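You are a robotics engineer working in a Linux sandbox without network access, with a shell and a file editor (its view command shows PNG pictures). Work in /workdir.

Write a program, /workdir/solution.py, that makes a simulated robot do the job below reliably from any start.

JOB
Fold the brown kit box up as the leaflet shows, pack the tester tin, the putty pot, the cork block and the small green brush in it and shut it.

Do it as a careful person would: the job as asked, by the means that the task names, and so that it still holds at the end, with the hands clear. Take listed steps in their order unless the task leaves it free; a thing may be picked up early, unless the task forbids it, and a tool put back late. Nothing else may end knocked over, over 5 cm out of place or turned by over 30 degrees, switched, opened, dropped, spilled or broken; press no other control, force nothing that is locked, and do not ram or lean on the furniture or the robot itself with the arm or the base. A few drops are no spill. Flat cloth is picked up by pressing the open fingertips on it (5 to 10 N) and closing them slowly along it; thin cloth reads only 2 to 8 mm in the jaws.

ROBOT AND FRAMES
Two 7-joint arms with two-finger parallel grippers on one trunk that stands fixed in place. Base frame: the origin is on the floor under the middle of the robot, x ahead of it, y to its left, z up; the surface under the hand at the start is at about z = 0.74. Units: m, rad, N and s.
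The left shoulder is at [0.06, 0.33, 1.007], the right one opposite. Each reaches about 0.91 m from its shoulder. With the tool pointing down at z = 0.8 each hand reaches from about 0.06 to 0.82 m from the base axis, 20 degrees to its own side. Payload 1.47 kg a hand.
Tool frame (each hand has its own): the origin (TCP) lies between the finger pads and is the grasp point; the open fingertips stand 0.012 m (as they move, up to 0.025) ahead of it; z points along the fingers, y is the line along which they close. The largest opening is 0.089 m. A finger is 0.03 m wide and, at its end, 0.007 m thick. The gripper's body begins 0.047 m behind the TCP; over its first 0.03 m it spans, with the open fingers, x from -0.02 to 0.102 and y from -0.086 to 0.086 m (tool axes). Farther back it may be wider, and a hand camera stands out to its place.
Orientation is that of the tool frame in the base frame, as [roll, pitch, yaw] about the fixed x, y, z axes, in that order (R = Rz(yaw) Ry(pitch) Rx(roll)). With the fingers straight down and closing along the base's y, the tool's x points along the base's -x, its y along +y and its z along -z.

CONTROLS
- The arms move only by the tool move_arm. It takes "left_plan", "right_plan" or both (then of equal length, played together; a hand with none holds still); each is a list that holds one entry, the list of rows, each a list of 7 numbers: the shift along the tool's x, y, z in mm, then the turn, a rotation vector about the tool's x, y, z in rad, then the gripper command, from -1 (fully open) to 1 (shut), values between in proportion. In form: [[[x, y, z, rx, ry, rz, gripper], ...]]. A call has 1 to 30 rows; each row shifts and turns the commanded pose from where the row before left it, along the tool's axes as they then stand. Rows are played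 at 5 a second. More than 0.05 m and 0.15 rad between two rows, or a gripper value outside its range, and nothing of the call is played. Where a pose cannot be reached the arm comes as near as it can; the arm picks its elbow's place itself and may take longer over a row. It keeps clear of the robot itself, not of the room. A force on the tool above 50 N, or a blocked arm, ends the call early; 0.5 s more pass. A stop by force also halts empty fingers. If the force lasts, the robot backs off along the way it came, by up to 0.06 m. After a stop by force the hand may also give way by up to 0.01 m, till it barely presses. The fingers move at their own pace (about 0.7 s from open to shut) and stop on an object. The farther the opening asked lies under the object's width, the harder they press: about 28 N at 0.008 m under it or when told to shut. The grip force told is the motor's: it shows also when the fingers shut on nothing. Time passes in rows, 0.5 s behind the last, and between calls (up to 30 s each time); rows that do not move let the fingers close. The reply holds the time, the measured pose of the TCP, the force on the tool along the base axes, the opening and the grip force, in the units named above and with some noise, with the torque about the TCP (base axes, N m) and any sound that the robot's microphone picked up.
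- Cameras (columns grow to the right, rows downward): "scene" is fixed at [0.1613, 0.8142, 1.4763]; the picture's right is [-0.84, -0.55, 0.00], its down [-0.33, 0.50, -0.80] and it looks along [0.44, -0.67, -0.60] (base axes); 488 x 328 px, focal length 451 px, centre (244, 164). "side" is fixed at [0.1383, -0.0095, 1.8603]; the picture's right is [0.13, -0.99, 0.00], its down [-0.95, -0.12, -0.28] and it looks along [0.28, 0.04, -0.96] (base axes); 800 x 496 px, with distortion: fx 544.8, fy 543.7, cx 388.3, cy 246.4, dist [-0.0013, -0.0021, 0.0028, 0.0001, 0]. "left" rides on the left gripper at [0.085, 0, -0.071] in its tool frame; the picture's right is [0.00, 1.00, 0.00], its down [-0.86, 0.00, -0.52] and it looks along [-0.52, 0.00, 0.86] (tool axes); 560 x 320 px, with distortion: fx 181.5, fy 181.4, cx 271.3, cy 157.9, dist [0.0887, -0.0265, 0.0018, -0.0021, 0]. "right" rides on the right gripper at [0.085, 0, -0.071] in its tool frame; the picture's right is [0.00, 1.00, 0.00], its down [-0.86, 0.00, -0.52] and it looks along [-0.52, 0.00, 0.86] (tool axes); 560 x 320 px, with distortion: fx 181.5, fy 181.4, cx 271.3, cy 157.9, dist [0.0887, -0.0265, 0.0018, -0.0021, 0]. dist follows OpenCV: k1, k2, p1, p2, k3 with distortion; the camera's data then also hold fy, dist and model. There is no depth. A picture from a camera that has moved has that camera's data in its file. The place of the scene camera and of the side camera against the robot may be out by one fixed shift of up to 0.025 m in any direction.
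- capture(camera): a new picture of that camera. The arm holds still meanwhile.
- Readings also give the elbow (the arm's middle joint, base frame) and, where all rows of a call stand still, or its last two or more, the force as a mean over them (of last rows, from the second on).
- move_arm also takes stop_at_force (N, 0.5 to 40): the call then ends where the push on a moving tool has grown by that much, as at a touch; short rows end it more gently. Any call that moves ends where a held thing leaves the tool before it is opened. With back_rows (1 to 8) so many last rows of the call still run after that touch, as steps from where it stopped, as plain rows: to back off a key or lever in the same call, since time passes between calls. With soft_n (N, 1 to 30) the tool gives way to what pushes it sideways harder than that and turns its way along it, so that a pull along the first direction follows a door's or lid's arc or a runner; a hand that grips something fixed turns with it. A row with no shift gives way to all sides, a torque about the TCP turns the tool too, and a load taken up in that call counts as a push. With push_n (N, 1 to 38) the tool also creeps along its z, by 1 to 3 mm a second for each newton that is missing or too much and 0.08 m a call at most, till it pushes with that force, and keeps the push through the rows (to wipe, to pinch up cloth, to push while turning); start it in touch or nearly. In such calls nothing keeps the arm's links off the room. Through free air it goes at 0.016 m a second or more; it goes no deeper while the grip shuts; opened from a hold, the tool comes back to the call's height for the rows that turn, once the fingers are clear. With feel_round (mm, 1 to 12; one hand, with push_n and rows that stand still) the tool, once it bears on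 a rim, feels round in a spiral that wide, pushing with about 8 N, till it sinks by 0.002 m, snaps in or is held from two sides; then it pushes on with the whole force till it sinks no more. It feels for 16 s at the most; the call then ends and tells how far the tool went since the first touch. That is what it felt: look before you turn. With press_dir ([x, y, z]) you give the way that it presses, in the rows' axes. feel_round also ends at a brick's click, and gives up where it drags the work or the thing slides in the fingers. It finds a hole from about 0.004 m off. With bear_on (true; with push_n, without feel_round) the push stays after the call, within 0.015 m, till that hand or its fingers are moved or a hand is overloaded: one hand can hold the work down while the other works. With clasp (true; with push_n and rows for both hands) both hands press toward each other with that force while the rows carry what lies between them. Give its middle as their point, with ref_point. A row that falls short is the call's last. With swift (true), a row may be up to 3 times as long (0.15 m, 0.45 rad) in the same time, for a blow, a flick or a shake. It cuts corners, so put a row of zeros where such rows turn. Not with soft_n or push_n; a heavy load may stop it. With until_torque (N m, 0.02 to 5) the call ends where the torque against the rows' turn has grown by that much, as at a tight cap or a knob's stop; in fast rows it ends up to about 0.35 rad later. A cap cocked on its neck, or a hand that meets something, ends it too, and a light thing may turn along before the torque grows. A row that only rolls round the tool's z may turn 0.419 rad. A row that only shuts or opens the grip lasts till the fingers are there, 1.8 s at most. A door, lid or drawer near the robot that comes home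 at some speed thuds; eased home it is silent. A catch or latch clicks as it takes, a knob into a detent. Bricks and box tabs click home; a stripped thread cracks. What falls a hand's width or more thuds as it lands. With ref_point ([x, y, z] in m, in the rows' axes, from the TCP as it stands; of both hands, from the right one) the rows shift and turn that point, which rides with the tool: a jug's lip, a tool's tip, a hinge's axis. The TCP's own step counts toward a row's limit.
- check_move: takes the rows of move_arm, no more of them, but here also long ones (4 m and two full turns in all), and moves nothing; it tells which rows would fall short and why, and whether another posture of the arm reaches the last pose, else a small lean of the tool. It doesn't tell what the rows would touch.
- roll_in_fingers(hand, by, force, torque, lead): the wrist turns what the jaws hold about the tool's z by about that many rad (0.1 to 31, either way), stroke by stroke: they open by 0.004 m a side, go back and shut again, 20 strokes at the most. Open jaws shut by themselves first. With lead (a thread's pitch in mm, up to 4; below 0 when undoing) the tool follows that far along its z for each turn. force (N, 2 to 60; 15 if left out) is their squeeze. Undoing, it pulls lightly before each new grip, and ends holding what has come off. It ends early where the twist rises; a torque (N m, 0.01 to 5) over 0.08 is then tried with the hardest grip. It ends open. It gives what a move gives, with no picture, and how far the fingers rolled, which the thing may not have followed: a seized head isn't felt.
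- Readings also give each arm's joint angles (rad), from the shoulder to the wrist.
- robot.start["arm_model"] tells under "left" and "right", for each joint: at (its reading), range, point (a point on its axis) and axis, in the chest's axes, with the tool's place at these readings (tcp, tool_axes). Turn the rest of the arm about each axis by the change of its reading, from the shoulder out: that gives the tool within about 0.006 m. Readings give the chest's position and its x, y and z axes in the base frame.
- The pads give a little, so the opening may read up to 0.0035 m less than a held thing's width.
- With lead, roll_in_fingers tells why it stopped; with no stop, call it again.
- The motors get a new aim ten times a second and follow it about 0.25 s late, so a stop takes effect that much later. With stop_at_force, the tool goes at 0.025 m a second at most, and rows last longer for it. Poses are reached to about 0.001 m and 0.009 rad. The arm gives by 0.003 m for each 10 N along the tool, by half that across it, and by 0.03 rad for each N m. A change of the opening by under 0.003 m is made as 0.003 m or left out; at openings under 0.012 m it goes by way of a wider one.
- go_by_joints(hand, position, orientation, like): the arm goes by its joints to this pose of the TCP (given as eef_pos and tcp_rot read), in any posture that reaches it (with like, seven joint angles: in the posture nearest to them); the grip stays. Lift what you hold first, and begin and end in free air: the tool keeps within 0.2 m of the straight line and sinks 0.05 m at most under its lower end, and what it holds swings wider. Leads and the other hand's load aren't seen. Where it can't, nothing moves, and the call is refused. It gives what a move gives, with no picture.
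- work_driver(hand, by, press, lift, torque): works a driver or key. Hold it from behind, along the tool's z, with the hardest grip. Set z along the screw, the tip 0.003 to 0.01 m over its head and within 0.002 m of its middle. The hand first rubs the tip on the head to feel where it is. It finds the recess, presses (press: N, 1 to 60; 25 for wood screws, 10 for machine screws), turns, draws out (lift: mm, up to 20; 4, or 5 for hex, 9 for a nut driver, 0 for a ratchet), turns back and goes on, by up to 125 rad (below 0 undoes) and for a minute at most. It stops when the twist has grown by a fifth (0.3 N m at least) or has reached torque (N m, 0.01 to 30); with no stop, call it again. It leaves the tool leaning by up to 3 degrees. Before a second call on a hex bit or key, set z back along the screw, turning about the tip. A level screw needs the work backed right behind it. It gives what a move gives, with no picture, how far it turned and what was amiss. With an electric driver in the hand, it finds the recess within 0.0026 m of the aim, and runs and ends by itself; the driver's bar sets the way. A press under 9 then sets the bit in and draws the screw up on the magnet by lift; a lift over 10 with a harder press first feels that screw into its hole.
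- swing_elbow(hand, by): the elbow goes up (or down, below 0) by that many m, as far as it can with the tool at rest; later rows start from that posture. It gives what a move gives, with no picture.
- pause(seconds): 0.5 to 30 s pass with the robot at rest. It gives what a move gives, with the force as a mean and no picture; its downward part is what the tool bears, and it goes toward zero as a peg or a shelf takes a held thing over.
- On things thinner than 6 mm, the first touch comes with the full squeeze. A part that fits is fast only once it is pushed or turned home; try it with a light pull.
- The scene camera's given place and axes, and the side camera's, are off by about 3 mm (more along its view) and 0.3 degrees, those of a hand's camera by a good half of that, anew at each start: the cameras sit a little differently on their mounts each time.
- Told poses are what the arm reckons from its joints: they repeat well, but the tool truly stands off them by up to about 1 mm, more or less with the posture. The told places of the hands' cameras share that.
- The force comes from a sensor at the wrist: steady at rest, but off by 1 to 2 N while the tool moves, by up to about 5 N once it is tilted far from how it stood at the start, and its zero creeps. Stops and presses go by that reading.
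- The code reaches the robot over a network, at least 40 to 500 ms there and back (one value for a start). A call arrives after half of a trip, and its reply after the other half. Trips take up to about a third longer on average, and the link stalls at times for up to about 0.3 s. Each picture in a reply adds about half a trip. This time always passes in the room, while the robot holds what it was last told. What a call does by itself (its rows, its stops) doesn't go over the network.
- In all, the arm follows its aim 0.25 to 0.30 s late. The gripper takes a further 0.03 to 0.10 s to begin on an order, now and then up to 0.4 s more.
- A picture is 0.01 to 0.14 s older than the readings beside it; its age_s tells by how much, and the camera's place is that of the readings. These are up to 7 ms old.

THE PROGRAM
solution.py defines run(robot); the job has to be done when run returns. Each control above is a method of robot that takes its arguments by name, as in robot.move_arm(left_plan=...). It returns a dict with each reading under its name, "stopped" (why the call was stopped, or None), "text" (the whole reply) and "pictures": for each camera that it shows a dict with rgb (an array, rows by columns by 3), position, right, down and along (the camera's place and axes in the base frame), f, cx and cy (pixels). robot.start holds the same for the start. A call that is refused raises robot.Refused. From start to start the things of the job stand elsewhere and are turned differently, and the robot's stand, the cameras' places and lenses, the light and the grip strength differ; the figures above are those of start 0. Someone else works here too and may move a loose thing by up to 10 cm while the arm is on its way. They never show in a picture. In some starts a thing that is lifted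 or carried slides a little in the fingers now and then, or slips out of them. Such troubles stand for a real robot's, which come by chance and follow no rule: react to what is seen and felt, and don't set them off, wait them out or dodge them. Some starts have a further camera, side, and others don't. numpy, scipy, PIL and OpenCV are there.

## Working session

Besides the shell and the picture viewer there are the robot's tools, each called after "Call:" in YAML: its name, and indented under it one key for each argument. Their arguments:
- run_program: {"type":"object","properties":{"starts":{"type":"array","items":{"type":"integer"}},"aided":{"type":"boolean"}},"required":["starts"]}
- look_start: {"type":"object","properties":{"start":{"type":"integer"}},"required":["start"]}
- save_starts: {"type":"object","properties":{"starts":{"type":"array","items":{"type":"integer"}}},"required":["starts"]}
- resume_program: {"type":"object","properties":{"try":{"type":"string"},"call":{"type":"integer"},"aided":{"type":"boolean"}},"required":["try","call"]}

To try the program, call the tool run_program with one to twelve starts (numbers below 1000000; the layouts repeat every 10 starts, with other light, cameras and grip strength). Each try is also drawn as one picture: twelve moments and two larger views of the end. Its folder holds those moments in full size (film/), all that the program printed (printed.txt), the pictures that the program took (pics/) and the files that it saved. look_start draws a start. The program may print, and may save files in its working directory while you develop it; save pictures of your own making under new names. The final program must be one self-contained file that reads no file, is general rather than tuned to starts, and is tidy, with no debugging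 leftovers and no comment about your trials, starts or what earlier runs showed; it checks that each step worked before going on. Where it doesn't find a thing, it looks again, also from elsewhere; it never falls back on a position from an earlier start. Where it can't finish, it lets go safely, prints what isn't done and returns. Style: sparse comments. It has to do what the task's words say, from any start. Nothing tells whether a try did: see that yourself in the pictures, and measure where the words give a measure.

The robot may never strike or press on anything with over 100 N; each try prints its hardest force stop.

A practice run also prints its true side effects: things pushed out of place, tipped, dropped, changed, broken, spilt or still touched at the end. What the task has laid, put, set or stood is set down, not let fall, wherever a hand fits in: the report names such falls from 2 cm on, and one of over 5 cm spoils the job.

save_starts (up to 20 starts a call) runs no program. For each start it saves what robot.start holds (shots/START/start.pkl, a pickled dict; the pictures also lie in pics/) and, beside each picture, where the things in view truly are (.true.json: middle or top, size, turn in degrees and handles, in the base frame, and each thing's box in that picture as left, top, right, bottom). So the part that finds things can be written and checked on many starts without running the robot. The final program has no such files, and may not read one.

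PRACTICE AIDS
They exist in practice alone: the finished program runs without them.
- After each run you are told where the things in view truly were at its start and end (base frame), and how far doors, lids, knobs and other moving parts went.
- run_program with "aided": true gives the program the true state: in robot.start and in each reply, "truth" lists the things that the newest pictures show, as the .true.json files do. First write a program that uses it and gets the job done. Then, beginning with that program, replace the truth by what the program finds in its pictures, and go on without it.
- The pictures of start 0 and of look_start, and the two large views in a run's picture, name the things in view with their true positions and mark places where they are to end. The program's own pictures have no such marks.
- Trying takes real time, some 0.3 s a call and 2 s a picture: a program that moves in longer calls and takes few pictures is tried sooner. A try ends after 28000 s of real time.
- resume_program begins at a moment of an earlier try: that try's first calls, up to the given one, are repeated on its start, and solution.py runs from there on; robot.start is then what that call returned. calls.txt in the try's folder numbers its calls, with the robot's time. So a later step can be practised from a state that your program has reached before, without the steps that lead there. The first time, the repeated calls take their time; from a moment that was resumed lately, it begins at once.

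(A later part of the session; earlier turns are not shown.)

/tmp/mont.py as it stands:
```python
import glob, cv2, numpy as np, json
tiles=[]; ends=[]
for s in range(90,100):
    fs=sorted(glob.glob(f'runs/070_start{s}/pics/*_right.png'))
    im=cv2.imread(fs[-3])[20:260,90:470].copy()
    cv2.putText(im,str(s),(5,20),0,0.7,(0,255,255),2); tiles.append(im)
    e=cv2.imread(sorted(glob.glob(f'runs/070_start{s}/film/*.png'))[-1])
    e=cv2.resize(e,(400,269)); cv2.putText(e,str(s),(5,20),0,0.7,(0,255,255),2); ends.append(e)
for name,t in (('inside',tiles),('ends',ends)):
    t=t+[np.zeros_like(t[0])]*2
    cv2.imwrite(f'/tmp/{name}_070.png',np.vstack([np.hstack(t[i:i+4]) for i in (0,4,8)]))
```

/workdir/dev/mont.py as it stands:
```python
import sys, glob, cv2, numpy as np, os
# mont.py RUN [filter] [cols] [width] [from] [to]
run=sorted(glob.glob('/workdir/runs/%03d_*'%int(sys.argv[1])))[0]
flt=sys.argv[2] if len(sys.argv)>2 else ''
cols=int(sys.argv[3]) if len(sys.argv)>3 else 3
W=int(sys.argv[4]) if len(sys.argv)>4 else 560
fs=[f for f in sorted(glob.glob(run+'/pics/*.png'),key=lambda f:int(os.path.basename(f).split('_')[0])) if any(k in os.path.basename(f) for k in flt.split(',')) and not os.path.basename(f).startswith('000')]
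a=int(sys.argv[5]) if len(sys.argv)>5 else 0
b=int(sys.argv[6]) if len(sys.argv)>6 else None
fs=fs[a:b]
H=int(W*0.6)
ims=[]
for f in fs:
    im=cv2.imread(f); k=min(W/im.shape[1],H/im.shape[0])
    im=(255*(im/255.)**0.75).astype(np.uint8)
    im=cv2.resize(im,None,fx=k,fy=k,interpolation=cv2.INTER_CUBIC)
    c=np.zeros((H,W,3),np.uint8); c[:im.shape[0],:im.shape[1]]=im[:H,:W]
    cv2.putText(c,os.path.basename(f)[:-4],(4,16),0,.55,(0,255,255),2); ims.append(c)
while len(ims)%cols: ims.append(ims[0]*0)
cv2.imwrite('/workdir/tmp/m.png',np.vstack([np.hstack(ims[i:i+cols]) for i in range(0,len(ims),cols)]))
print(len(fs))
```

Call:
run_program:
  starts: [4170,52831,7362,90413,28654,613975,3086,745297,19528,866749]

```text
start 4170: the program ran to its end; ended at 511 s after 240 calls; force stops 0; side effects: none; picture: runs/071_start4170/film.png
truly, at the start (base frame, m): brown kit box middle [0.499, -0.045, 0.741], turned -94.0 degrees; tester tin middle [0.402, 0.176, 0.751], turned 90.0 degrees; brown kit box inside top [0.5, -0.045, 0.743], turned -94.0 degrees; putty pot middle [0.344, -0.274, 0.751], turned 96.0 degrees; cork block middle [0.491, 0.198, 0.75], turned 76.0 degrees; small green brush middle [0.494, -0.371, 0.748], turned -67.0 degrees; brown kit box right side middle [0.489, -0.176, 0.741], turned to 0.0 degrees (shut 90.0, open 0.0); brown kit box right front ear middle [0.387, -0.168, 0.741], turned to -0.0 degrees (shut 90.0, open 0.0); brown kit box left front ear middle [0.406, 0.093, 0.741], turned to -0.0 degrees (shut 90.0, open 0.0); brown kit box left side middle [0.508, 0.086, 0.741], turned to 0.0 degrees (shut 90.0, open 0.0); brown kit box right back ear middle [0.589, -0.183, 0.741], turned to 0.0 degrees (shut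 90.0, open 0.0); brown kit box front wall middle [0.398, -0.038, 0.741], turned to -0.0 degrees (shut 90.0, open 0.0); brown kit box left back ear middle [0.609, 0.078, 0.741], turned to 0.0 degrees (shut 90.0, open 0.0); brown kit box wall top middle [0.37, -0.036, 0.741], turned to -0.0 degrees (shut 90.0, open 0.0); brown kit box inner wall middle [0.343, -0.034, 0.741], turned to -0.0 degrees (shut 90.0, open 0.0); brown kit box back wall middle [0.6, -0.053, 0.741], turned to -0.0 degrees (shut 90.0, open 0.0)
truly, at the end (base frame, m): brown kit box middle [0.466, -0.038, 0.741], turned -93.0 degrees; tester tin middle [0.464, 0.027, 0.754], turned 51.0 degrees; brown kit box inside top [0.468, -0.038, 0.743], turned -93.0 degrees; putty pot middle [0.455, -0.105, 0.754], turned 127.0 degrees; cork block middle [0.448, -0.039, 0.753], turned 176.0 degrees; small green brush middle [0.512, -0.038, 0.751], turned -93.0 degrees; brown kit box wall top middle [0.393, -0.033, 0.791], turned to 89.3 degrees (shut 90.0, open 0.0); brown kit box lid flap middle [0.401, -0.034, 0.768], turned to 86.4 degrees (shut 90.0, open 0.0); brown kit box front wall middle [0.39, -0.033, 0.766], turned to 89.4 degrees (shut 90.0, open 0.0); brown kit box lid middle [0.473, -0.038, 0.79], turned to 93.3 degrees (shut 90.0, open 0.0); brown kit box inner wall middle [0.397, -0.033, 0.767], turned to 89.8 degrees (shut 90.0, open 0.0); brown kit box left front ear middle [0.398, 0.044, 0.766], turned to 89.6 degrees (shut 90.0, open 0.0); brown kit box right front ear middle [0.388, -0.11, 0.766], turned to 89.6 degrees (shut 90.0, open 0.0); brown kit box right lid wing middle [0.465, -0.138, 0.771], turned to 94.4 degrees (shut 90.0, open 0.0); brown kit box left lid wing middle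 [0.477, 0.063, 0.771], turned to 93.6 degrees (shut 90.0, open 0.0); brown kit box right side middle [0.46, -0.144, 0.766], turned to 90.0 degrees (shut 90.0, open 0.0)
truly, parts that move: brown kit box right side turns from 90 (shut) to 0 (open) degrees: 0 at the start, 0 to 150.5 on the way, 90 at the end; brown kit box right front ear turns from 90 (shut) to 0 (open) degrees: -0 at the start, -43.9 to 164.5 on the way, 89.6 at the end; brown kit box left front ear turns from 90 (shut) to 0 (open) degrees: -0 at the start, -46.5 to 166.3 on the way, 89.6 at the end; brown kit box left side turns from 90 (shut) to 0 (open) degrees: 0 at the start, 0 to 151.2 on the way, 90.3 at the end; brown kit box right back ear turns from 90 (shut) to 0 (open) degrees: 0 at the start, -43.9 to 164.1 on the way, 89.4 at the end; brown kit box front wall turns from 90 (shut) to 0 (open) degrees: -0 at the start, -0 to 90.7 on the way, 89.4 at the end; brown kit box left back ear turns from 90 (shut) to 0 (open) degrees: 0 at the start, -46.4 to 165.9 on the way, 89.4 at the end; brown kit box wall top turns from 90 (shut) to 0 (open) degrees: -0 at the start, -0 to 97.2 on the way, 89.3 at the end
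The box is folded, packed and shut.

start 52831: the program ran to its end; ended at 523 s after 244 calls; force stops 0; side effects: none; picture: runs/071_start52831/film.png
truly, at the start (base frame, m): brown kit box middle [0.465, -0.046, 0.741], turned -98.0 degrees; tester tin middle [0.372, 0.168, 0.751], turned -18.0 degrees; brown kit box inside top [0.467, -0.046, 0.743], turned -98.0 degrees; putty pot middle [0.363, -0.247, 0.751], turned -178.0 degrees; cork block middle [0.519, 0.255, 0.75], turned -18.0 degrees; small green brush middle [0.544, -0.344, 0.748], turned 179.0 degrees; brown kit box left side middle [0.483, 0.084, 0.741], turned to 0.0 degrees (shut 90.0, open 0.0); brown kit box left front ear middle [0.382, 0.098, 0.741], turned to -0.0 degrees (shut 90.0, open 0.0); brown kit box left back ear middle [0.583, 0.07, 0.741], turned to 0.0 degrees (shut 90.0, open 0.0); brown kit box front wall middle [0.365, -0.032, 0.741], turned to -0.0 degrees (shut 90.0, open 0.0); brown kit box wall top middle [0.337, -0.028, 0.741], turned to -0.0 degrees (shut 90.0, open 0.0); brown kit box inner wall middle [0.31, -0.024, 0.741], turned to -0.0 degrees (shut 90.0, open 0.0); brown kit box right side middle [0.446, -0.176, 0.741], turned to 0.0 degrees (shut 90.0, open 0.0); brown kit box right front ear middle [0.345, -0.161, 0.741], turned to -0.0 degrees (shut 90.0, open 0.0); brown kit box back wall middle [0.565, -0.06, 0.741], turned to -0.0 degrees (shut 90.0, open 0.0); brown kit box right back ear middle [0.546, -0.19, 0.741], turned to 0.0 degrees (shut 90.0, open 0.0)
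truly, at the end (base frame, m): brown kit box middle [0.472, -0.04, 0.741], turned -93.0 degrees; tester tin middle [0.471, 0.028, 0.754], turned -54.0 degrees; brown kit box inside top [0.474, -0.04, 0.743], turned -93.0 degrees; putty pot middle [0.464, -0.105, 0.754], turned -152.0 degrees; cork block middle [0.457, -0.039, 0.753], turned -3.0 degrees; small green brush middle [0.521, -0.039, 0.751], turned -93.0 degrees; brown kit box wall top middle [0.399, -0.036, 0.791], turned to 89.3 degrees (shut 90.0, open 0.0); brown kit box lid flap middle [0.407, -0.037, 0.768], turned to 86.2 degrees (shut 90.0, open 0.0); brown kit box front wall middle [0.396, -0.036, 0.766], turned to 89.4 degrees (shut 90.0, open 0.0); brown kit box inner wall middle [0.403, -0.036, 0.767], turned to 89.8 degrees (shut 90.0, open 0.0); brown kit box lid middle [0.479, -0.04, 0.789], turned to 93.5 degrees (shut 90.0, open 0.0); brown kit box left front ear middle [0.403, 0.041, 0.766], turned to 89.6 degrees (shut 90.0, open 0.0); brown kit box right front ear middle [0.395, -0.113, 0.766], turned to 89.6 degrees (shut 90.0, open 0.0); brown kit box right lid wing middle [0.472, -0.14, 0.771], turned to 94.6 degrees (shut 90.0, open 0.0); brown kit box left lid wing middle [0.481, 0.061, 0.771], turned to 93.9 degrees (shut 90.0, open 0.0); brown kit box right side middle [0.467, -0.146, 0.766], turned to 90.2 degrees (shut 90.0, open 0.0)
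truly, parts that move: brown kit box left side turns from 90 (shut) to 0 (open) degrees: 0 at the start, 0 to 150.2 on the way, 90.2 at the end; brown kit box left front ear turns from 90 (shut) to 0 (open) degrees: -0 at the start, -42.6 to 167.6 on the way, 89.6 at the end; brown kit box left back ear turns from 90 (shut) to 0 (open) degrees: 0 at the start, -42.6 to 168.7 on the way, 89.4 at the end; brown kit box front wall turns from 90 (shut) to 0 (open) degrees: -0 at the start, -0 to 90.7 on the way, 89.4 at the end; brown kit box wall top turns from 90 (shut) to 0 (open) degrees: -0 at the start, -0 to 97.6 on the way, 89.3 at the end; brown kit box inner wall turns from 90 (shut) to 0 (open) degrees: -0 at the start, -0 to 108.8 on the way, 89.8 at the end; brown kit box right side turns from 90 (shut) to 0 (open) degrees: 0 at the start, 0 to 149.8 on the way, 90.2 at the end; brown kit box right front ear turns from 90 (shut) to 0 (open) degrees: -0 at the start, -41.3 to 166.2 on the way, 89.6 at the end
The box is folded, packed and shut.

start 7362: the program ran to its end; ended at 543 s after 263 calls; force stops 0; side effects: none; picture: runs/071_start7362/film.png
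truly, at the start (base frame, m): brown kit box middle [0.434, -0.053, 0.741], turned -78.0 degrees; tester tin middle [0.372, 0.245, 0.751], turned 96.0 degrees; brown kit box inside top [0.436, -0.053, 0.743], turned -78.0 degrees; putty pot middle [0.37, -0.313, 0.751], turned -86.0 degrees; cork block middle [0.511, 0.228, 0.75], turned -98.0 degrees; small green brush middle [0.509, -0.308, 0.748], turned -48.0 degrees; brown kit box left side middle [0.406, 0.075, 0.741], turned to 0.0 degrees (shut 90.0, open 0.0); brown kit box left back ear middle [0.504, 0.096, 0.741], turned to 0.0 degrees (shut 90.0, open 0.0); brown kit box right side middle [0.462, -0.181, 0.741], turned to 0.0 degrees (shut 90.0, open 0.0); brown kit box right back ear middle [0.56, -0.16, 0.741], turned to 0.0 degrees (shut 90.0, open 0.0); brown kit box left front ear middle [0.306, 0.053, 0.741], turned to -0.0 degrees (shut 90.0, open 0.0); brown kit box left lid wing middle [0.604, 0.108, 0.741], turned to 0.0 degrees (shut 90.0, open 0.0); brown kit box right front ear middle [0.362, -0.203, 0.741], turned to -0.0 degrees (shut 90.0, open 0.0); brown kit box right lid wing middle [0.655, -0.128, 0.741], turned to 0.0 degrees (shut 90.0, open 0.0); brown kit box back wall middle [0.533, -0.031, 0.741], turned to -0.0 degrees (shut 90.0, open 0.0); brown kit box front wall middle [0.335, -0.075, 0.741], turned to -0.0 degrees (shut 90.0, open 0.0)
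truly, at the end (base frame, m): brown kit box middle [0.468, -0.036, 0.741], turned -93.0 degrees; tester tin middle [0.465, 0.029, 0.754], turned 64.0 degrees; brown kit box inside top [0.47, -0.036, 0.743], turned -93.0 degrees; putty pot middle [0.459, -0.106, 0.754], turned -63.0 degrees; cork block middle [0.45, -0.038, 0.753], turned -2.0 degrees; small green brush middle [0.515, -0.04, 0.751], turned -92.0 degrees; brown kit box wall top middle [0.395, -0.032, 0.791], turned to 90.3 degrees (shut 90.0, open 0.0); brown kit box lid flap middle [0.403, -0.032, 0.768], turned to 86.4 degrees (shut 90.0, open 0.0); brown kit box front wall middle [0.391, -0.032, 0.766], turned to 89.4 degrees (shut 90.0, open 0.0); brown kit box lid middle [0.475, -0.036, 0.79], turned to 93.3 degrees (shut 90.0, open 0.0); brown kit box inner wall middle [0.398, -0.032, 0.766], turned to 88.9 degrees (shut 90.0, open 0.0); brown kit box left front ear middle [0.399, 0.045, 0.766], turned to 89.6 degrees (shut 90.0, open 0.0); brown kit box right front ear middle [0.391, -0.109, 0.766], turned to 89.6 degrees (shut 90.0, open 0.0); brown kit box right lid wing middle [0.467, -0.137, 0.771], turned to 93.4 degrees (shut 90.0, open 0.0); brown kit box left lid wing middle [0.478, 0.065, 0.771], turned to 94.4 degrees (shut 90.0, open 0.0); brown kit box right side middle [0.462, -0.142, 0.766], turned to 90.3 degrees (shut 90.0, open 0.0)
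truly, parts that move: brown kit box left side turns from 90 (shut) to 0 (open) degrees: 0 at the start, 0 to 150.6 on the way, 90.2 at the end; brown kit box left back ear turns from 90 (shut) to 0 (open) degrees: 0 at the start, -44.2 to 165.5 on the way, 89.4 at the end; brown kit box right side turns from 90 (shut) to 0 (open) degrees: 0 at the start, 0 to 150.6 on the way, 90.3 at the end; brown kit box right back ear turns from 90 (shut) to 0 (open) degrees: 0 at the start, -44.2 to 165.2 on the way, 89.4 at the end; brown kit box left front ear turns from 90 (shut) to 0 (open) degrees: -0 at the start, -44.3 to 165.3 on the way, 89.6 at the end; brown kit box left lid wing turns from 90 (shut) to 0 (open) degrees: 0 at the start, 0 to 160.4 on the way, 94.4 at the end; brown kit box right front ear turns from 90 (shut) to 0 (open) degrees: -0 at the start, -44.2 to 166.2 on the way, 89.6 at the end; brown kit box right lid wing turns from 90 (shut) to 0 (open) degrees: 0 at the start, 0 to 158.5 on the way, 93.4 at the end
folding the flap: the rim was not felt
The box is folded, packed and shut.

start 90413: the program ran to its end; ended at 506 s after 251 calls; force stops 0; side effects: none; picture: runs/071_start90413/film.png
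truly, at the start (base frame, m): brown kit box middle [0.458, 0.037, 0.741], turned -77.0 degrees; tester tin middle [0.407, 0.314, 0.751], turned 87.0 degrees; brown kit box inside top [0.46, 0.037, 0.743], turned -77.0 degrees; putty pot middle [0.403, -0.27, 0.751], turned -74.0 degrees; cork block middle [0.527, 0.262, 0.75], turned -27.0 degrees; small green brush middle [0.545, -0.224, 0.748], turned -113.0 degrees; brown kit box right front ear middle [0.387, -0.113, 0.741], turned to -0.0 degrees (shut 90.0, open 0.0); brown kit box left side middle [0.43, 0.165, 0.741], turned to 0.0 degrees (shut 90.0, open 0.0); brown kit box right side middle [0.487, -0.091, 0.741], turned to 0.0 degrees (shut 90.0, open 0.0); brown kit box left front ear middle [0.33, 0.142, 0.741], turned to -0.0 degrees (shut 90.0, open 0.0); brown kit box left back ear middle [0.528, 0.187, 0.741], turned to 0.0 degrees (shut 90.0, open 0.0); brown kit box right back ear middle [0.585, -0.069, 0.741], turned to 0.0 degrees (shut 90.0, open 0.0); brown kit box front wall middle [0.36, 0.015, 0.741], turned to -0.0 degrees (shut 90.0, open 0.0); brown kit box wall top middle [0.332, 0.009, 0.741], turned to -0.0 degrees (shut 90.0, open 0.0); brown kit box inner wall middle [0.306, 0.003, 0.741], turned to -0.0 degrees (shut 90.0, open 0.0); brown kit box left lid wing middle [0.627, 0.199, 0.741], turned to 0.0 degrees (shut 90.0, open 0.0)
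truly, at the end (base frame, m): brown kit box middle [0.467, -0.041, 0.741], turned -93.0 degrees; brown kit box inside top [0.469, -0.041, 0.743], turned -93.0 degrees; putty pot middle [0.457, -0.109, 0.754], turned -44.0 degrees; cork block middle [0.45, -0.042, 0.753], turned -3.0 degrees; small green brush middle [0.514, -0.044, 0.751], turned -93.0 degrees; brown kit box wall top middle [0.394, -0.037, 0.791], turned to 88.0 degrees (shut 90.0, open 0.0); brown kit box lid flap middle [0.402, -0.038, 0.768], turned to 86.3 degrees (shut 90.0, open 0.0); brown kit box lid middle [0.474, -0.041, 0.789], turned to 93.4 degrees (shut 90.0, open 0.0); brown kit box front wall middle [0.391, -0.037, 0.766], turned to 89.4 degrees (shut 90.0, open 0.0); brown kit box inner wall middle [0.398, -0.038, 0.767], turned to 91.1 degrees (shut 90.0, open 0.0); brown kit box left front ear middle [0.398, 0.04, 0.766], turned to 89.6 degrees (shut 90.0, open 0.0); brown kit box right front ear middle [0.39, -0.114, 0.766], turned to 89.6 degrees (shut 90.0, open 0.0); brown kit box left lid wing middle [0.476, 0.059, 0.771], turned to 95.3 degrees (shut 90.0, open 0.0); brown kit box right lid wing middle [0.467, -0.142, 0.771], turned to 92.9 degrees (shut 90.0, open 0.0); brown kit box right side middle [0.462, -0.147, 0.766], turned to 90.4 degrees (shut 90.0, open 0.0); brown kit box left side middle [0.472, 0.065, 0.766], turned to 90.3 degrees (shut 90.0, open 0.0)
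truly, parts that move: brown kit box right front ear turns from 90 (shut) to 0 (open) degrees: -0 at the start, -47.1 to 166.4 on the way, 89.6 at the end; brown kit box left side turns from 90 (shut) to 0 (open) degrees: 0 at the start, 0 to 150.8 on the way, 90.3 at the end; brown kit box right side turns from 90 (shut) to 0 (open) degrees: 0 at the start, 0 to 151.3 on the way, 90.4 at the end; brown kit box left front ear turns from 90 (shut) to 0 (open) degrees: -0 at the start, -45.2 to 167.5 on the way, 89.6 at the end; brown kit box left back ear turns from 90 (shut) to 0 (open) degrees: 0 at the start, -45.1 to 166 on the way, 89.4 at the end; brown kit box right back ear turns from 90 (shut) to 0 (open) degrees: 0 at the start, -47.1 to 166.2 on the way, 89.5 at the end; brown kit box front wall turns from 90 (shut) to 0 (open) degrees: -0 at the start, -0 to 90.7 on the way, 89.4 at the end; brown kit box wall top turns from 90 (shut) to 0 (open) degrees: -0 at the start, -0 to 97.3 on the way, 88 at the end
The box is folded, packed and shut.

start 28654: the program ran to its end; ended at 633 s after 256 calls; force stops 0; side effects: none; picture: runs/071_start28654/film.png
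truly, at the start (base frame, m): brown kit box middle [0.537, 0.038, 0.741], turned -114.0 degrees; tester tin middle [0.508, 0.287, 0.751], turned -110.0 degrees; brown kit box inside top [0.538, 0.037, 0.743], turned -114.0 degrees; putty pot middle [0.456, -0.247, 0.751], turned 28.0 degrees; cork block middle [0.623, 0.287, 0.75], turned -66.0 degrees; small green brush middle [0.584, -0.275, 0.748], turned 74.0 degrees; brown kit box right back ear middle [0.575, -0.123, 0.741], turned to 0.0 degrees (shut 90.0, open 0.0); brown kit box right side middle [0.483, -0.082, 0.741], turned to 0.0 degrees (shut 90.0, open 0.0); brown kit box right lid wing middle [0.67, -0.154, 0.741], turned to 0.0 degrees (shut 90.0, open 0.0); brown kit box inner wall middle [0.394, 0.102, 0.741], turned to -0.0 degrees (shut 90.0, open 0.0); brown kit box wall top middle [0.419, 0.091, 0.741], turned to -0.0 degrees (shut 90.0, open 0.0); brown kit box left front ear middle [0.497, 0.199, 0.741], turned to -0.0 degrees (shut 90.0, open 0.0); brown kit box front wall middle [0.444, 0.079, 0.741], turned to -0.0 degrees (shut 90.0, open 0.0); brown kit box right front ear middle [0.39, -0.04, 0.741], turned to -0.0 degrees (shut 90.0, open 0.0); brown kit box back wall middle [0.629, -0.003, 0.741], turned to -0.0 degrees (shut 90.0, open 0.0); brown kit box left side middle [0.59, 0.158, 0.741], turned to 0.0 degrees (shut 90.0, open 0.0)
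truly, at the end (base frame, m): brown kit box middle [0.464, -0.041, 0.741], turned -93.0 degrees; tester tin middle [0.461, 0.026, 0.754], turned -139.0 degrees; brown kit box inside top [0.466, -0.041, 0.743], turned -93.0 degrees; putty pot middle [0.454, -0.105, 0.754], turned 58.0 degrees; cork block middle [0.447, -0.041, 0.753], turned -4.0 degrees; small green brush middle [0.51, -0.041, 0.751], turned 87.0 degrees; brown kit box wall top middle [0.391, -0.037, 0.791], turned to 88.4 degrees (shut 90.0, open 0.0); brown kit box lid flap middle [0.399, -0.038, 0.769], turned to 86.5 degrees (shut 90.0, open 0.0); brown kit box lid middle [0.471, -0.041, 0.79], turned to 93.2 degrees (shut 90.0, open 0.0); brown kit box front wall middle [0.388, -0.037, 0.766], turned to 89.4 degrees (shut 90.0, open 0.0); brown kit box inner wall middle [0.395, -0.038, 0.767], turned to 90.7 degrees (shut 90.0, open 0.0); brown kit box left front ear middle [0.395, 0.04, 0.766], turned to 89.6 degrees (shut 90.0, open 0.0); brown kit box right lid wing middle [0.464, -0.141, 0.771], turned to 94.3 degrees (shut 90.0, open 0.0); brown kit box left lid wing middle [0.473, 0.059, 0.771], turned to 97.1 degrees (shut 90.0, open 0.0); brown kit box right side middle [0.459, -0.147, 0.766], turned to 90.3 degrees (shut 90.0, open 0.0); brown kit box right front ear middle [0.387, -0.114, 0.766], turned to 89.6 degrees (shut 90.0, open 0.0)
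truly, parts that move: brown kit box right back ear turns from 90 (shut) to 0 (open) degrees: 0 at the start, -38.8 to 165.9 on the way, 89.5 at the end; brown kit box right side turns from 90 (shut) to 0 (open) degrees: 0 at the start, 0 to 149.2 on the way, 90.3 at the end; brown kit box right lid wing turns from 90 (shut) to 0 (open) degrees: 0 at the start, 0 to 159.4 on the way, 94.3 at the end; brown kit box inner wall turns from 90 (shut) to 0 (open) degrees: -0 at the start, -0 to 109.1 on the way, 90.7 at the end; brown kit box wall top turns from 90 (shut) to 0 (open) degrees: -0 at the start, -0 to 98.4 on the way, 88.4 at the end; brown kit box left front ear turns from 90 (shut) to 0 (open) degrees: -0 at the start, -47 to 164.8 on the way, 89.6 at the end; brown kit box front wall turns from 90 (shut) to 0 (open) degrees: -0 at the start, -0 to 90.7 on the way, 89.4 at the end; brown kit box right front ear turns from 90 (shut) to 0 (open) degrees: -0 at the start, -38.9 to 162.1 on the way, 89.6 at the end
The box is folded, packed and shut.

start 613975: the program ran to its end; ended at 561 s after 267 calls; force stops 0; side effects: none; picture: runs/071_start613975/film.png
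truly, at the start (base frame, m): brown kit box middle [0.484, -0.002, 0.741], turned -68.0 degrees; tester tin middle [0.465, 0.282, 0.751], turned -77.0 degrees; brown kit box inside top [0.485, -0.002, 0.743], turned -68.0 degrees; putty pot middle [0.401, -0.246, 0.751], turned 61.0 degrees; cork block middle [0.551, 0.32, 0.75], turned -103.0 degrees; small green brush middle [0.565, -0.309, 0.748], turned 25.0 degrees; brown kit box left side middle [0.434, 0.119, 0.741], turned to 0.0 degrees (shut 90.0, open 0.0); brown kit box right side middle [0.533, -0.124, 0.741], turned to 0.0 degrees (shut 90.0, open 0.0); brown kit box left back ear middle [0.527, 0.157, 0.741], turned to 0.0 degrees (shut 90.0, open 0.0); brown kit box right front ear middle [0.438, -0.163, 0.741], turned to -0.0 degrees (shut 90.0, open 0.0); brown kit box left front ear middle [0.339, 0.08, 0.741], turned to -0.0 degrees (shut 90.0, open 0.0); brown kit box right back ear middle [0.626, -0.086, 0.741], turned to 0.0 degrees (shut 90.0, open 0.0); brown kit box left lid wing middle [0.623, 0.185, 0.741], turned to 0.0 degrees (shut 90.0, open 0.0); brown kit box back wall middle [0.577, 0.036, 0.741], turned to -0.0 degrees (shut 90.0, open 0.0); brown kit box front wall middle [0.39, -0.041, 0.741], turned to -0.0 degrees (shut 90.0, open 0.0); brown kit box wall top middle [0.364, -0.051, 0.741], turned to -0.0 degrees (shut 90.0, open 0.0)
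truly, at the end (base frame, m): brown kit box middle [0.469, -0.043, 0.741], turned -92.0 degrees; tester tin middle [0.464, 0.024, 0.754], turned -118.0 degrees; brown kit box inside top [0.47, -0.043, 0.743], turned -92.0 degrees; putty pot middle [0.458, -0.107, 0.754], turned 89.0 degrees; cork block middle [0.45, -0.042, 0.753], turned -3.0 degrees; small green brush middle [0.515, -0.043, 0.751], turned 87.0 degrees; brown kit box wall top middle [0.395, -0.04, 0.791], turned to 89.5 degrees (shut 90.0, open 0.0); brown kit box lid flap middle [0.404, -0.04, 0.769], turned to 86.7 degrees (shut 90.0, open 0.0); brown kit box lid middle [0.476, -0.043, 0.79], turned to 92.9 degrees (shut 90.0, open 0.0); brown kit box front wall middle [0.392, -0.04, 0.766], turned to 89.4 degrees (shut 90.0, open 0.0); brown kit box inner wall middle [0.399, -0.04, 0.767], turned to 89.6 degrees (shut 90.0, open 0.0); brown kit box left front ear middle [0.399, 0.037, 0.766], turned to 89.6 degrees (shut 90.0, open 0.0); brown kit box right lid wing middle [0.469, -0.143, 0.771], turned to 95.0 degrees (shut 90.0, open 0.0); brown kit box right side middle [0.464, -0.149, 0.766], turned to 90.4 degrees (shut 90.0, open 0.0); brown kit box right front ear middle [0.392, -0.117, 0.766], turned to 89.6 degrees (shut 90.0, open 0.0); brown kit box left lid wing middle [0.477, 0.057, 0.771], turned to 94.7 degrees (shut 90.0, open 0.0)
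truly, parts that move: brown kit box left side turns from 90 (shut) to 0 (open) degrees: 0 at the start, 0 to 150.3 on the way, 90.4 at the end; brown kit box right side turns from 90 (shut) to 0 (open) degrees: 0 at the start, 0 to 151.6 on the way, 90.4 at the end; brown kit box left back ear turns from 90 (shut) to 0 (open) degrees: 0 at the start, -43 to 169 on the way, 90.6 at the end; brown kit box right front ear turns from 90 (shut) to 0 (open) degrees: -0 at the start, -48.1 to 162.7 on the way, 89.6 at the end; brown kit box left front ear turns from 90 (shut) to 0 (open) degrees: -0 at the start, -43.1 to 169.1 on the way, 89.6 at the end; brown kit box right back ear turns from 90 (shut) to 0 (open) degrees: 0 at the start, -48.1 to 165.8 on the way, 89.5 at the end; brown kit box left lid wing turns from 90 (shut) to 0 (open) degrees: 0 at the start, 0 to 160.5 on the way, 94.7 at the end; brown kit box back wall turns from 90 (shut) to 0 (open) degrees: -0 at the start, -0.3 to 90.6 on the way, 87.5 at the end
folding the right wing: the rim was not felt
The box is folded, packed and shut.

start 3086: the program ran to its end; ended at 563 s after 268 calls; force stops 0; side effects: none; picture: runs/071_start3086/film.png
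truly, at the start (base frame, m): brown kit box middle [0.548, -0.068, 0.741], turned -71.0 degrees; tester tin middle [0.41, 0.163, 0.751], turned 149.0 degrees; brown kit box inside top [0.55, -0.067, 0.743], turned -71.0 degrees; putty pot middle [0.396, -0.317, 0.751], turned -7.0 degrees; cork block middle [0.567, 0.217, 0.75], turned -112.0 degrees; small green brush middle [0.555, -0.36, 0.748], turned -157.0 degrees; brown kit box right side middle [0.591, -0.192, 0.741], turned to 0.0 degrees (shut 90.0, open 0.0); brown kit box right front ear middle [0.494, -0.225, 0.741], turned to -0.0 degrees (shut 90.0, open 0.0); brown kit box right back ear middle [0.686, -0.159, 0.741], turned to 0.0 degrees (shut 90.0, open 0.0); brown kit box left side middle [0.506, 0.056, 0.741], turned to 0.0 degrees (shut 90.0, open 0.0); brown kit box left front ear middle [0.409, 0.023, 0.741], turned to -0.0 degrees (shut 90.0, open 0.0); brown kit box front wall middle [0.453, -0.101, 0.741], turned to -0.0 degrees (shut 90.0, open 0.0); brown kit box wall top middle [0.426, -0.11, 0.741], turned to -0.0 degrees (shut 90.0, open 0.0); brown kit box left back ear middle [0.601, 0.089, 0.741], turned to 0.0 degrees (shut 90.0, open 0.0); brown kit box inner wall middle [0.4, -0.119, 0.741], turned to -0.0 degrees (shut 90.0, open 0.0); brown kit box right lid wing middle [0.777, -0.117, 0.741], turned to 0.0 degrees (shut 90.0, open 0.0)
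truly, at the end (base frame, m): brown kit box middle [0.472, -0.036, 0.741], turned -93.0 degrees; tester tin middle [0.47, 0.029, 0.754], turned 111.0 degrees; brown kit box inside top [0.474, -0.036, 0.743], turned -93.0 degrees; putty pot middle [0.462, -0.106, 0.754], turned 16.0 degrees; cork block middle [0.454, -0.038, 0.753], turned -3.0 degrees; small green brush middle [0.519, -0.039, 0.751], turned -93.0 degrees; brown kit box wall top middle [0.399, -0.032, 0.791], turned to 90.5 degrees (shut 90.0, open 0.0); brown kit box lid flap middle [0.407, -0.033, 0.767], turned to 86.1 degrees (shut 90.0, open 0.0); brown kit box front wall middle [0.395, -0.032, 0.766], turned to 89.4 degrees (shut 90.0, open 0.0); brown kit box lid middle [0.479, -0.036, 0.789], turned to 93.6 degrees (shut 90.0, open 0.0); brown kit box inner wall middle [0.402, -0.032, 0.766], turned to 88.7 degrees (shut 90.0, open 0.0); brown kit box left front ear middle [0.403, 0.045, 0.766], turned to 89.6 degrees (shut 90.0, open 0.0); brown kit box right front ear middle [0.395, -0.109, 0.766], turned to 89.6 degrees (shut 90.0, open 0.0); brown kit box right lid wing middle [0.471, -0.137, 0.77], turned to 93.3 degrees (shut 90.0, open 0.0); brown kit box left lid wing middle [0.482, 0.064, 0.77], turned to 94.5 degrees (shut 90.0, open 0.0); brown kit box right side middle [0.467, -0.142, 0.766], turned to 90.3 degrees (shut 90.0, open 0.0)
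truly, parts that move: brown kit box right side turns from 90 (shut) to 0 (open) degrees: 0 at the start, 0 to 149.7 on the way, 90.3 at the end; brown kit box right front ear turns from 90 (shut) to 0 (open) degrees: -0 at the start, -40.6 to 163.8 on the way, 89.6 at the end; brown kit box right back ear turns from 90 (shut) to 0 (open) degrees: 0 at the start, -40.5 to 161.5 on the way, 89.5 at the end; brown kit box left side turns from 90 (shut) to 0 (open) degrees: 0 at the start, 0 to 148.7 on the way, 90.3 at the end; brown kit box left front ear turns from 90 (shut) to 0 (open) degrees: -0 at the start, -36.7 to 166.1 on the way, 89.6 at the end; brown kit box front wall turns from 90 (shut) to 0 (open) degrees: -0 at the start, -0 to 90.7 on the way, 89.4 at the end; brown kit box wall top turns from 90 (shut) to 0 (open) degrees: -0 at the start, -0 to 97.6 on the way, 90.5 at the end; brown kit box left back ear turns from 90 (shut) to 0 (open) degrees: 0 at the start, -36.6 to 165.8 on the way, 89.4 at the end
folding the left side: the rim was not felt
packing the putty pot: the grip missed
The box is folded, packed and shut.

start 745297: the program ran to its end; ended at 514 s after 248 calls; force stops 0; side effects: none; picture: runs/071_start745297/film.png
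truly, at the start (base frame, m): brown kit box middle [0.544, -0.008, 0.741], turned -105.0 degrees; tester tin middle [0.483, 0.263, 0.751], turned -143.0 degrees; brown kit box inside top [0.546, -0.009, 0.743], turned -105.0 degrees; putty pot middle [0.445, -0.198, 0.751], turned 122.0 degrees; cork block middle [0.601, 0.247, 0.75], turned 68.0 degrees; small green brush middle [0.568, -0.262, 0.748], turned 72.0 degrees; brown kit box left front ear middle [0.479, 0.145, 0.741], turned to -0.0 degrees (shut 90.0, open 0.0); brown kit box right front ear middle [0.412, -0.109, 0.741], turned to -0.0 degrees (shut 90.0, open 0.0); brown kit box right side middle [0.51, -0.135, 0.741], turned to 0.0 degrees (shut 90.0, open 0.0); brown kit box left side middle [0.578, 0.118, 0.741], turned to 0.0 degrees (shut 90.0, open 0.0); brown kit box right back ear middle [0.608, -0.161, 0.741], turned to 0.0 degrees (shut 90.0, open 0.0); brown kit box front wall middle [0.446, 0.018, 0.741], turned to -0.0 degrees (shut 90.0, open 0.0); brown kit box wall top middle [0.419, 0.025, 0.741], turned to -0.0 degrees (shut 90.0, open 0.0); brown kit box inner wall middle [0.393, 0.032, 0.741], turned to -0.0 degrees (shut 90.0, open 0.0); brown kit box left back ear middle [0.675, 0.092, 0.741], turned to 0.0 degrees (shut 90.0, open 0.0); brown kit box back wall middle [0.642, -0.034, 0.741], turned to -0.0 degrees (shut 90.0, open 0.0)
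truly, at the end (base frame, m): brown kit box middle [0.468, -0.038, 0.741], turned -93.0 degrees; tester tin middle [0.463, 0.028, 0.754], turned 178.0 degrees; brown kit box inside top [0.47, -0.038, 0.743], turned -93.0 degrees; putty pot middle [0.458, -0.106, 0.754], turned 143.0 degrees; cork block middle [0.451, -0.039, 0.753], turned 176.0 degrees; brown kit box wall top middle [0.394, -0.034, 0.791], turned to 90.0 degrees (shut 90.0, open 0.0); brown kit box lid flap middle [0.403, -0.035, 0.768], turned to 86.3 degrees (shut 90.0, open 0.0); brown kit box front wall middle [0.391, -0.034, 0.766], turned to 89.4 degrees (shut 90.0, open 0.0); brown kit box lid middle [0.475, -0.038, 0.789], turned to 93.4 degrees (shut 90.0, open 0.0); brown kit box inner wall middle [0.398, -0.034, 0.766], turned to 89.2 degrees (shut 90.0, open 0.0); brown kit box left front ear middle [0.398, 0.043, 0.766], turned to 89.6 degrees (shut 90.0, open 0.0); brown kit box right front ear middle [0.391, -0.111, 0.766], turned to 89.6 degrees (shut 90.0, open 0.0); brown kit box right lid wing middle [0.467, -0.139, 0.771], turned to 93.6 degrees (shut 90.0, open 0.0); brown kit box left lid wing middle [0.477, 0.062, 0.771], turned to 95.3 degrees (shut 90.0, open 0.0); brown kit box right side middle [0.463, -0.144, 0.766], turned to 90.2 degrees (shut 90.0, open 0.0); brown kit box right back ear middle [0.537, -0.12, 0.766], turned to 89.4 degrees (shut 90.0, open 0.0)
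truly, parts that move: brown kit box left front ear turns from 90 (shut) to 0 (open) degrees: -0 at the start, -46.1 to 165.1 on the way, 89.6 at the end; brown kit box right front ear turns from 90 (shut) to 0 (open) degrees: -0 at the start, -45 to 168.3 on the way, 89.6 at the end; brown kit box right side turns from 90 (shut) to 0 (open) degrees: 0 at the start, 0 to 150.8 on the way, 90.2 at the end; brown kit box left side turns from 90 (shut) to 0 (open) degrees: 0 at the start, 0 to 151.2 on the way, 90.2 at the end; brown kit box right back ear turns from 90 (shut) to 0 (open) degrees: 0 at the start, -44.9 to 166.3 on the way, 89.4 at the end; brown kit box front wall turns from 90 (shut) to 0 (open) degrees: -0 at the start, -0 to 90.8 on the way, 89.4 at the end; brown kit box wall top turns from 90 (shut) to 0 (open) degrees: -0 at the start, -0 to 97.2 on the way, 90 at the end; brown kit box inner wall turns from 90 (shut) to 0 (open) degrees: -0 at the start, -0 to 108.9 on the way, 89.2 at the end
The box is folded, packed and shut.

start 19528: the program ran to its end; ended at 583 s after 249 calls; force stops 0; side effects: none; picture: runs/071_start19528/film.png
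truly, at the start (base frame, m): brown kit box middle [0.519, -0.129, 0.741], turned -89.0 degrees; tester tin middle [0.36, 0.149, 0.751], turned -139.0 degrees; brown kit box inside top [0.521, -0.129, 0.743], turned -89.0 degrees; putty pot middle [0.341, -0.325, 0.751], turned -12.0 degrees; cork block middle [0.511, 0.165, 0.75], turned -37.0 degrees; small green brush middle [0.476, -0.387, 0.748], turned 41.0 degrees; brown kit box left front ear middle [0.415, 0.0, 0.741], turned to -0.0 degrees (shut 90.0, open 0.0); brown kit box left side middle [0.517, 0.002, 0.741], turned to 0.0 degrees (shut 90.0, open 0.0); brown kit box left back ear middle [0.618, 0.003, 0.741], turned to 0.0 degrees (shut 90.0, open 0.0); brown kit box front wall middle [0.418, -0.131, 0.741], turned to -0.0 degrees (shut 90.0, open 0.0); brown kit box right front ear middle [0.419, -0.262, 0.741], turned to -0.0 degrees (shut 90.0, open 0.0); brown kit box wall top middle [0.39, -0.132, 0.741], turned to -0.0 degrees (shut 90.0, open 0.0); brown kit box inner wall middle [0.363, -0.132, 0.741], turned to -0.0 degrees (shut 90.0, open 0.0); brown kit box right side middle [0.522, -0.261, 0.741], turned to 0.0 degrees (shut 90.0, open 0.0); brown kit box back wall middle [0.621, -0.128, 0.741], turned to -0.0 degrees (shut 90.0, open 0.0); brown kit box left lid wing middle [0.718, -0.005, 0.741], turned to 0.0 degrees (shut 90.0, open 0.0)
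truly, at the end (base frame, m): brown kit box middle [0.468, -0.067, 0.741], turned -93.0 degrees; tester tin middle [0.464, 0.001, 0.754], turned -171.0 degrees; brown kit box inside top [0.469, -0.067, 0.743], turned -93.0 degrees; putty pot middle [0.456, -0.135, 0.754], turned 12.0 degrees; cork block middle [0.45, -0.066, 0.753], turned -4.0 degrees; small green brush middle [0.514, -0.072, 0.751], turned 87.0 degrees; brown kit box wall top middle [0.394, -0.063, 0.791], turned to 89.0 degrees (shut 90.0, open 0.0); brown kit box lid flap middle [0.402, -0.063, 0.768], turned to 86.4 degrees (shut 90.0, open 0.0); brown kit box lid middle [0.475, -0.068, 0.79], turned to 93.3 degrees (shut 90.0, open 0.0); brown kit box front wall middle [0.391, -0.063, 0.766], turned to 89.4 degrees (shut 90.0, open 0.0); brown kit box inner wall middle [0.398, -0.063, 0.767], turned to 90.2 degrees (shut 90.0, open 0.0); brown kit box left front ear middle [0.399, 0.014, 0.766], turned to 89.6 degrees (shut 90.0, open 0.0); brown kit box right front ear middle [0.39, -0.14, 0.766], turned to 89.6 degrees (shut 90.0, open 0.0); brown kit box right lid wing middle [0.466, -0.168, 0.771], turned to 93.3 degrees (shut 90.0, open 0.0); brown kit box left lid wing middle [0.477, 0.033, 0.771], turned to 94.7 degrees (shut 90.0, open 0.0); brown kit box right side middle [0.462, -0.173, 0.766], turned to 90.0 degrees (shut 90.0, open 0.0)
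truly, parts that move: brown kit box left front ear turns from 90 (shut) to 0 (open) degrees: -0 at the start, -34.1 to 166.3 on the way, 89.6 at the end; brown kit box left side turns from 90 (shut) to 0 (open) degrees: 0 at the start, 0 to 148.1 on the way, 89.9 at the end; brown kit box left back ear turns from 90 (shut) to 0 (open) degrees: 0 at the start, -34 to 165.4 on the way, 89.4 at the end; brown kit box front wall turns from 90 (shut) to 0 (open) degrees: -0 at the start, -0 to 90.9 on the way, 89.4 at the end; brown kit box right front ear turns from 90 (shut) to 0 (open) degrees: -0 at the start, -41.5 to 171.7 on the way, 89.6 at the end; brown kit box wall top turns from 90 (shut) to 0 (open) degrees: -0 at the start, -0 to 97.1 on the way, 89 at the end; brown kit box inner wall turns from 90 (shut) to 0 (open) degrees: -0 at the start, -0 to 109 on the way, 90.2 at the end; brown kit box right side turns from 90 (shut) to 0 (open) degrees: 0 at the start, 0 to 149.9 on the way, 90 at the end
packing the putty pot: stopped in row 3 (right hand): the held thing left the tool; the commanded pose is now the measured one
The box is folded, packed and shut.

start 866749: the program ran to its end; ended at 564 s after 250 calls; force stops 0; side effects: none; picture: runs/071_start866749/film.png
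truly, at the start (base frame, m): brown kit box middle [0.457, 0.085, 0.741], turned -105.0 degrees; tester tin middle [0.377, 0.361, 0.751], turned -52.0 degrees; brown kit box inside top [0.458, 0.085, 0.743], turned -105.0 degrees; putty pot middle [0.377, -0.151, 0.751], turned -13.0 degrees; cork block middle [0.489, 0.372, 0.75], turned 56.0 degrees; small green brush middle [0.513, -0.281, 0.748], turned 57.0 degrees; brown kit box right side middle [0.423, -0.041, 0.741], turned to 0.0 degrees (shut 90.0, open 0.0); brown kit box right back ear middle [0.521, -0.067, 0.741], turned to 0.0 degrees (shut 90.0, open 0.0); brown kit box left front ear middle [0.391, 0.238, 0.741], turned to -0.0 degrees (shut 90.0, open 0.0); brown kit box right front ear middle [0.324, -0.015, 0.741], turned to -0.0 degrees (shut 90.0, open 0.0); brown kit box left side middle [0.49, 0.212, 0.741], turned to 0.0 degrees (shut 90.0, open 0.0); brown kit box right lid wing middle [0.62, -0.082, 0.741], turned to 0.0 degrees (shut 90.0, open 0.0); brown kit box front wall middle [0.359, 0.111, 0.741], turned to -0.0 degrees (shut 90.0, open 0.0); brown kit box back wall middle [0.555, 0.06, 0.741], turned to -0.0 degrees (shut 90.0, open 0.0); brown kit box wall top middle [0.332, 0.118, 0.741], turned to -0.0 degrees (shut 90.0, open 0.0); brown kit box inner wall middle [0.305, 0.125, 0.741], turned to -0.0 degrees (shut 90.0, open 0.0)
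truly, at the end (base frame, m): brown kit box middle [0.466, -0.042, 0.741], turned -93.0 degrees; tester tin middle [0.461, 0.026, 0.754], turned -89.0 degrees; brown kit box inside top [0.468, -0.042, 0.743], turned -93.0 degrees; putty pot middle [0.456, -0.109, 0.754], turned 14.0 degrees; cork block middle [0.446, -0.044, 0.753], turned 178.0 degrees; small green brush middle [0.512, -0.045, 0.751], turned 88.0 degrees; brown kit box wall top middle [0.393, -0.038, 0.791], turned to 86.2 degrees (shut 90.0, open 0.0); brown kit box lid flap middle [0.401, -0.039, 0.768], turned to 86.3 degrees (shut 90.0, open 0.0); brown kit box inner wall middle [0.397, -0.039, 0.767], turned to 93.0 degrees (shut 90.0, open 0.0); brown kit box front wall middle [0.389, -0.038, 0.766], turned to 89.4 degrees (shut 90.0, open 0.0); brown kit box lid middle [0.473, -0.042, 0.789], turned to 93.4 degrees (shut 90.0, open 0.0); brown kit box left front ear middle [0.397, 0.039, 0.766], turned to 89.6 degrees (shut 90.0, open 0.0); brown kit box right front ear middle [0.389, -0.116, 0.766], turned to 89.6 degrees (shut 90.0, open 0.0); brown kit box right lid wing middle [0.465, -0.143, 0.771], turned to 94.0 degrees (shut 90.0, open 0.0); brown kit box left lid wing middle [0.475, 0.058, 0.771], turned to 95.0 degrees (shut 90.0, open 0.0); brown kit box right side middle [0.461, -0.149, 0.766], turned to 89.4 degrees (shut 90.0, open 0.0)
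truly, parts that move: brown kit box right side turns from 90 (shut) to 0 (open) degrees: 0 at the start, 0 to 149.6 on the way, 89.4 at the end; brown kit box right back ear turns from 90 (shut) to 0 (open) degrees: 0 at the start, -40.3 to 160 on the way, 89.4 at the end; brown kit box left front ear turns from 90 (shut) to 0 (open) degrees: -0 at the start, -40.8 to 169.9 on the way, 89.6 at the end; brown kit box right front ear turns from 90 (shut) to 0 (open) degrees: -0 at the start, -40.4 to 163.6 on the way, 89.6 at the end; brown kit box left side turns from 90 (shut) to 0 (open) degrees: 0 at the start, 0 to 149.9 on the way, 89.4 at the end; brown kit box right lid wing turns from 90 (shut) to 0 (open) degrees: 0 at the start, 0 to 159.1 on the way, 94 at the end; brown kit box front wall turns from 90 (shut) to 0 (open) degrees: -0 at the start, -0 to 90.7 on the way, 89.4 at the end; brown kit box back wall turns from 90 (shut) to 0 (open) degrees: -0 at the start, -0.3 to 90.5 on the way, 87.5 at the end
The box is folded, packed and shut.
```

```bash
cd /workdir && sed -e 's/range(90,100)/(4170,52831,7362,90413,28654,613975,3086,745297,19528,866749)/; s/070/071/g' /tmp/mont.py > /tmp/mont2.py && python3 /tmp/mont2.py; cmp solution.py runs/071_start19528/solution.py; cp solution.py solution_final_071.py.bak; grep -n -i -B6 -A12 "left the\|stopped" runs/071_start19528/calls.txt | cut -c1-170 | tail -50; sed -n 165,205p runs/071_start19528/calls.txt | cut -c1-120 | paste - - -; ls runs/071_start19528/pics/*right.png | tail -14 | xargs -n1 basename | paste -s
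```

```text
165 409.9 s move_arm	166 412.2 s move_arm	167 414.6 s move_arm
168 416.7 s move_arm	169 419.4 s move_arm	170 419.8 s capture
171 420.4 s capture	172 424.9 s move_arm	173 425.3 s capture
174 425.8 s capture	175 428.9 s move_arm	176 432.4 s move_arm
177 434.0 s move_arm	178 435.8 s move_arm	179 437.3 s move_arm
180 439.1 s pause	181 441.8 s move_arm	182 444.5 s move_arm
183 444.9 s capture	184 445.4 s capture	185 449.3 s move_arm
186 451.4 s move_arm	187 453.1 s move_arm	188 455.4 s move_arm
189 457.6 s move_arm	190 459.8 s move_arm	191 461.9 s move_arm
192 462.2 s capture	193 462.8 s capture	194 466.6 s move_arm
195 467.1 s capture	196 467.7 s capture	197 471.1 s move_arm
198 473.2 s move_arm	199 474.7 s move_arm	200 478.2 s move_arm
201 480.6 s move_arm	202 483.4 s move_arm	203 485.5 s move_arm
204 485.9 s capture	205 486.5 s capture	
173_right.png	180_right.png	190_right.png	197_right.png	207_right.png	210_right.png	221_right.png	231_right.png	234_right.png	244_right.png	247_right.png	257_right.png	262_right.png	287_right.png
```

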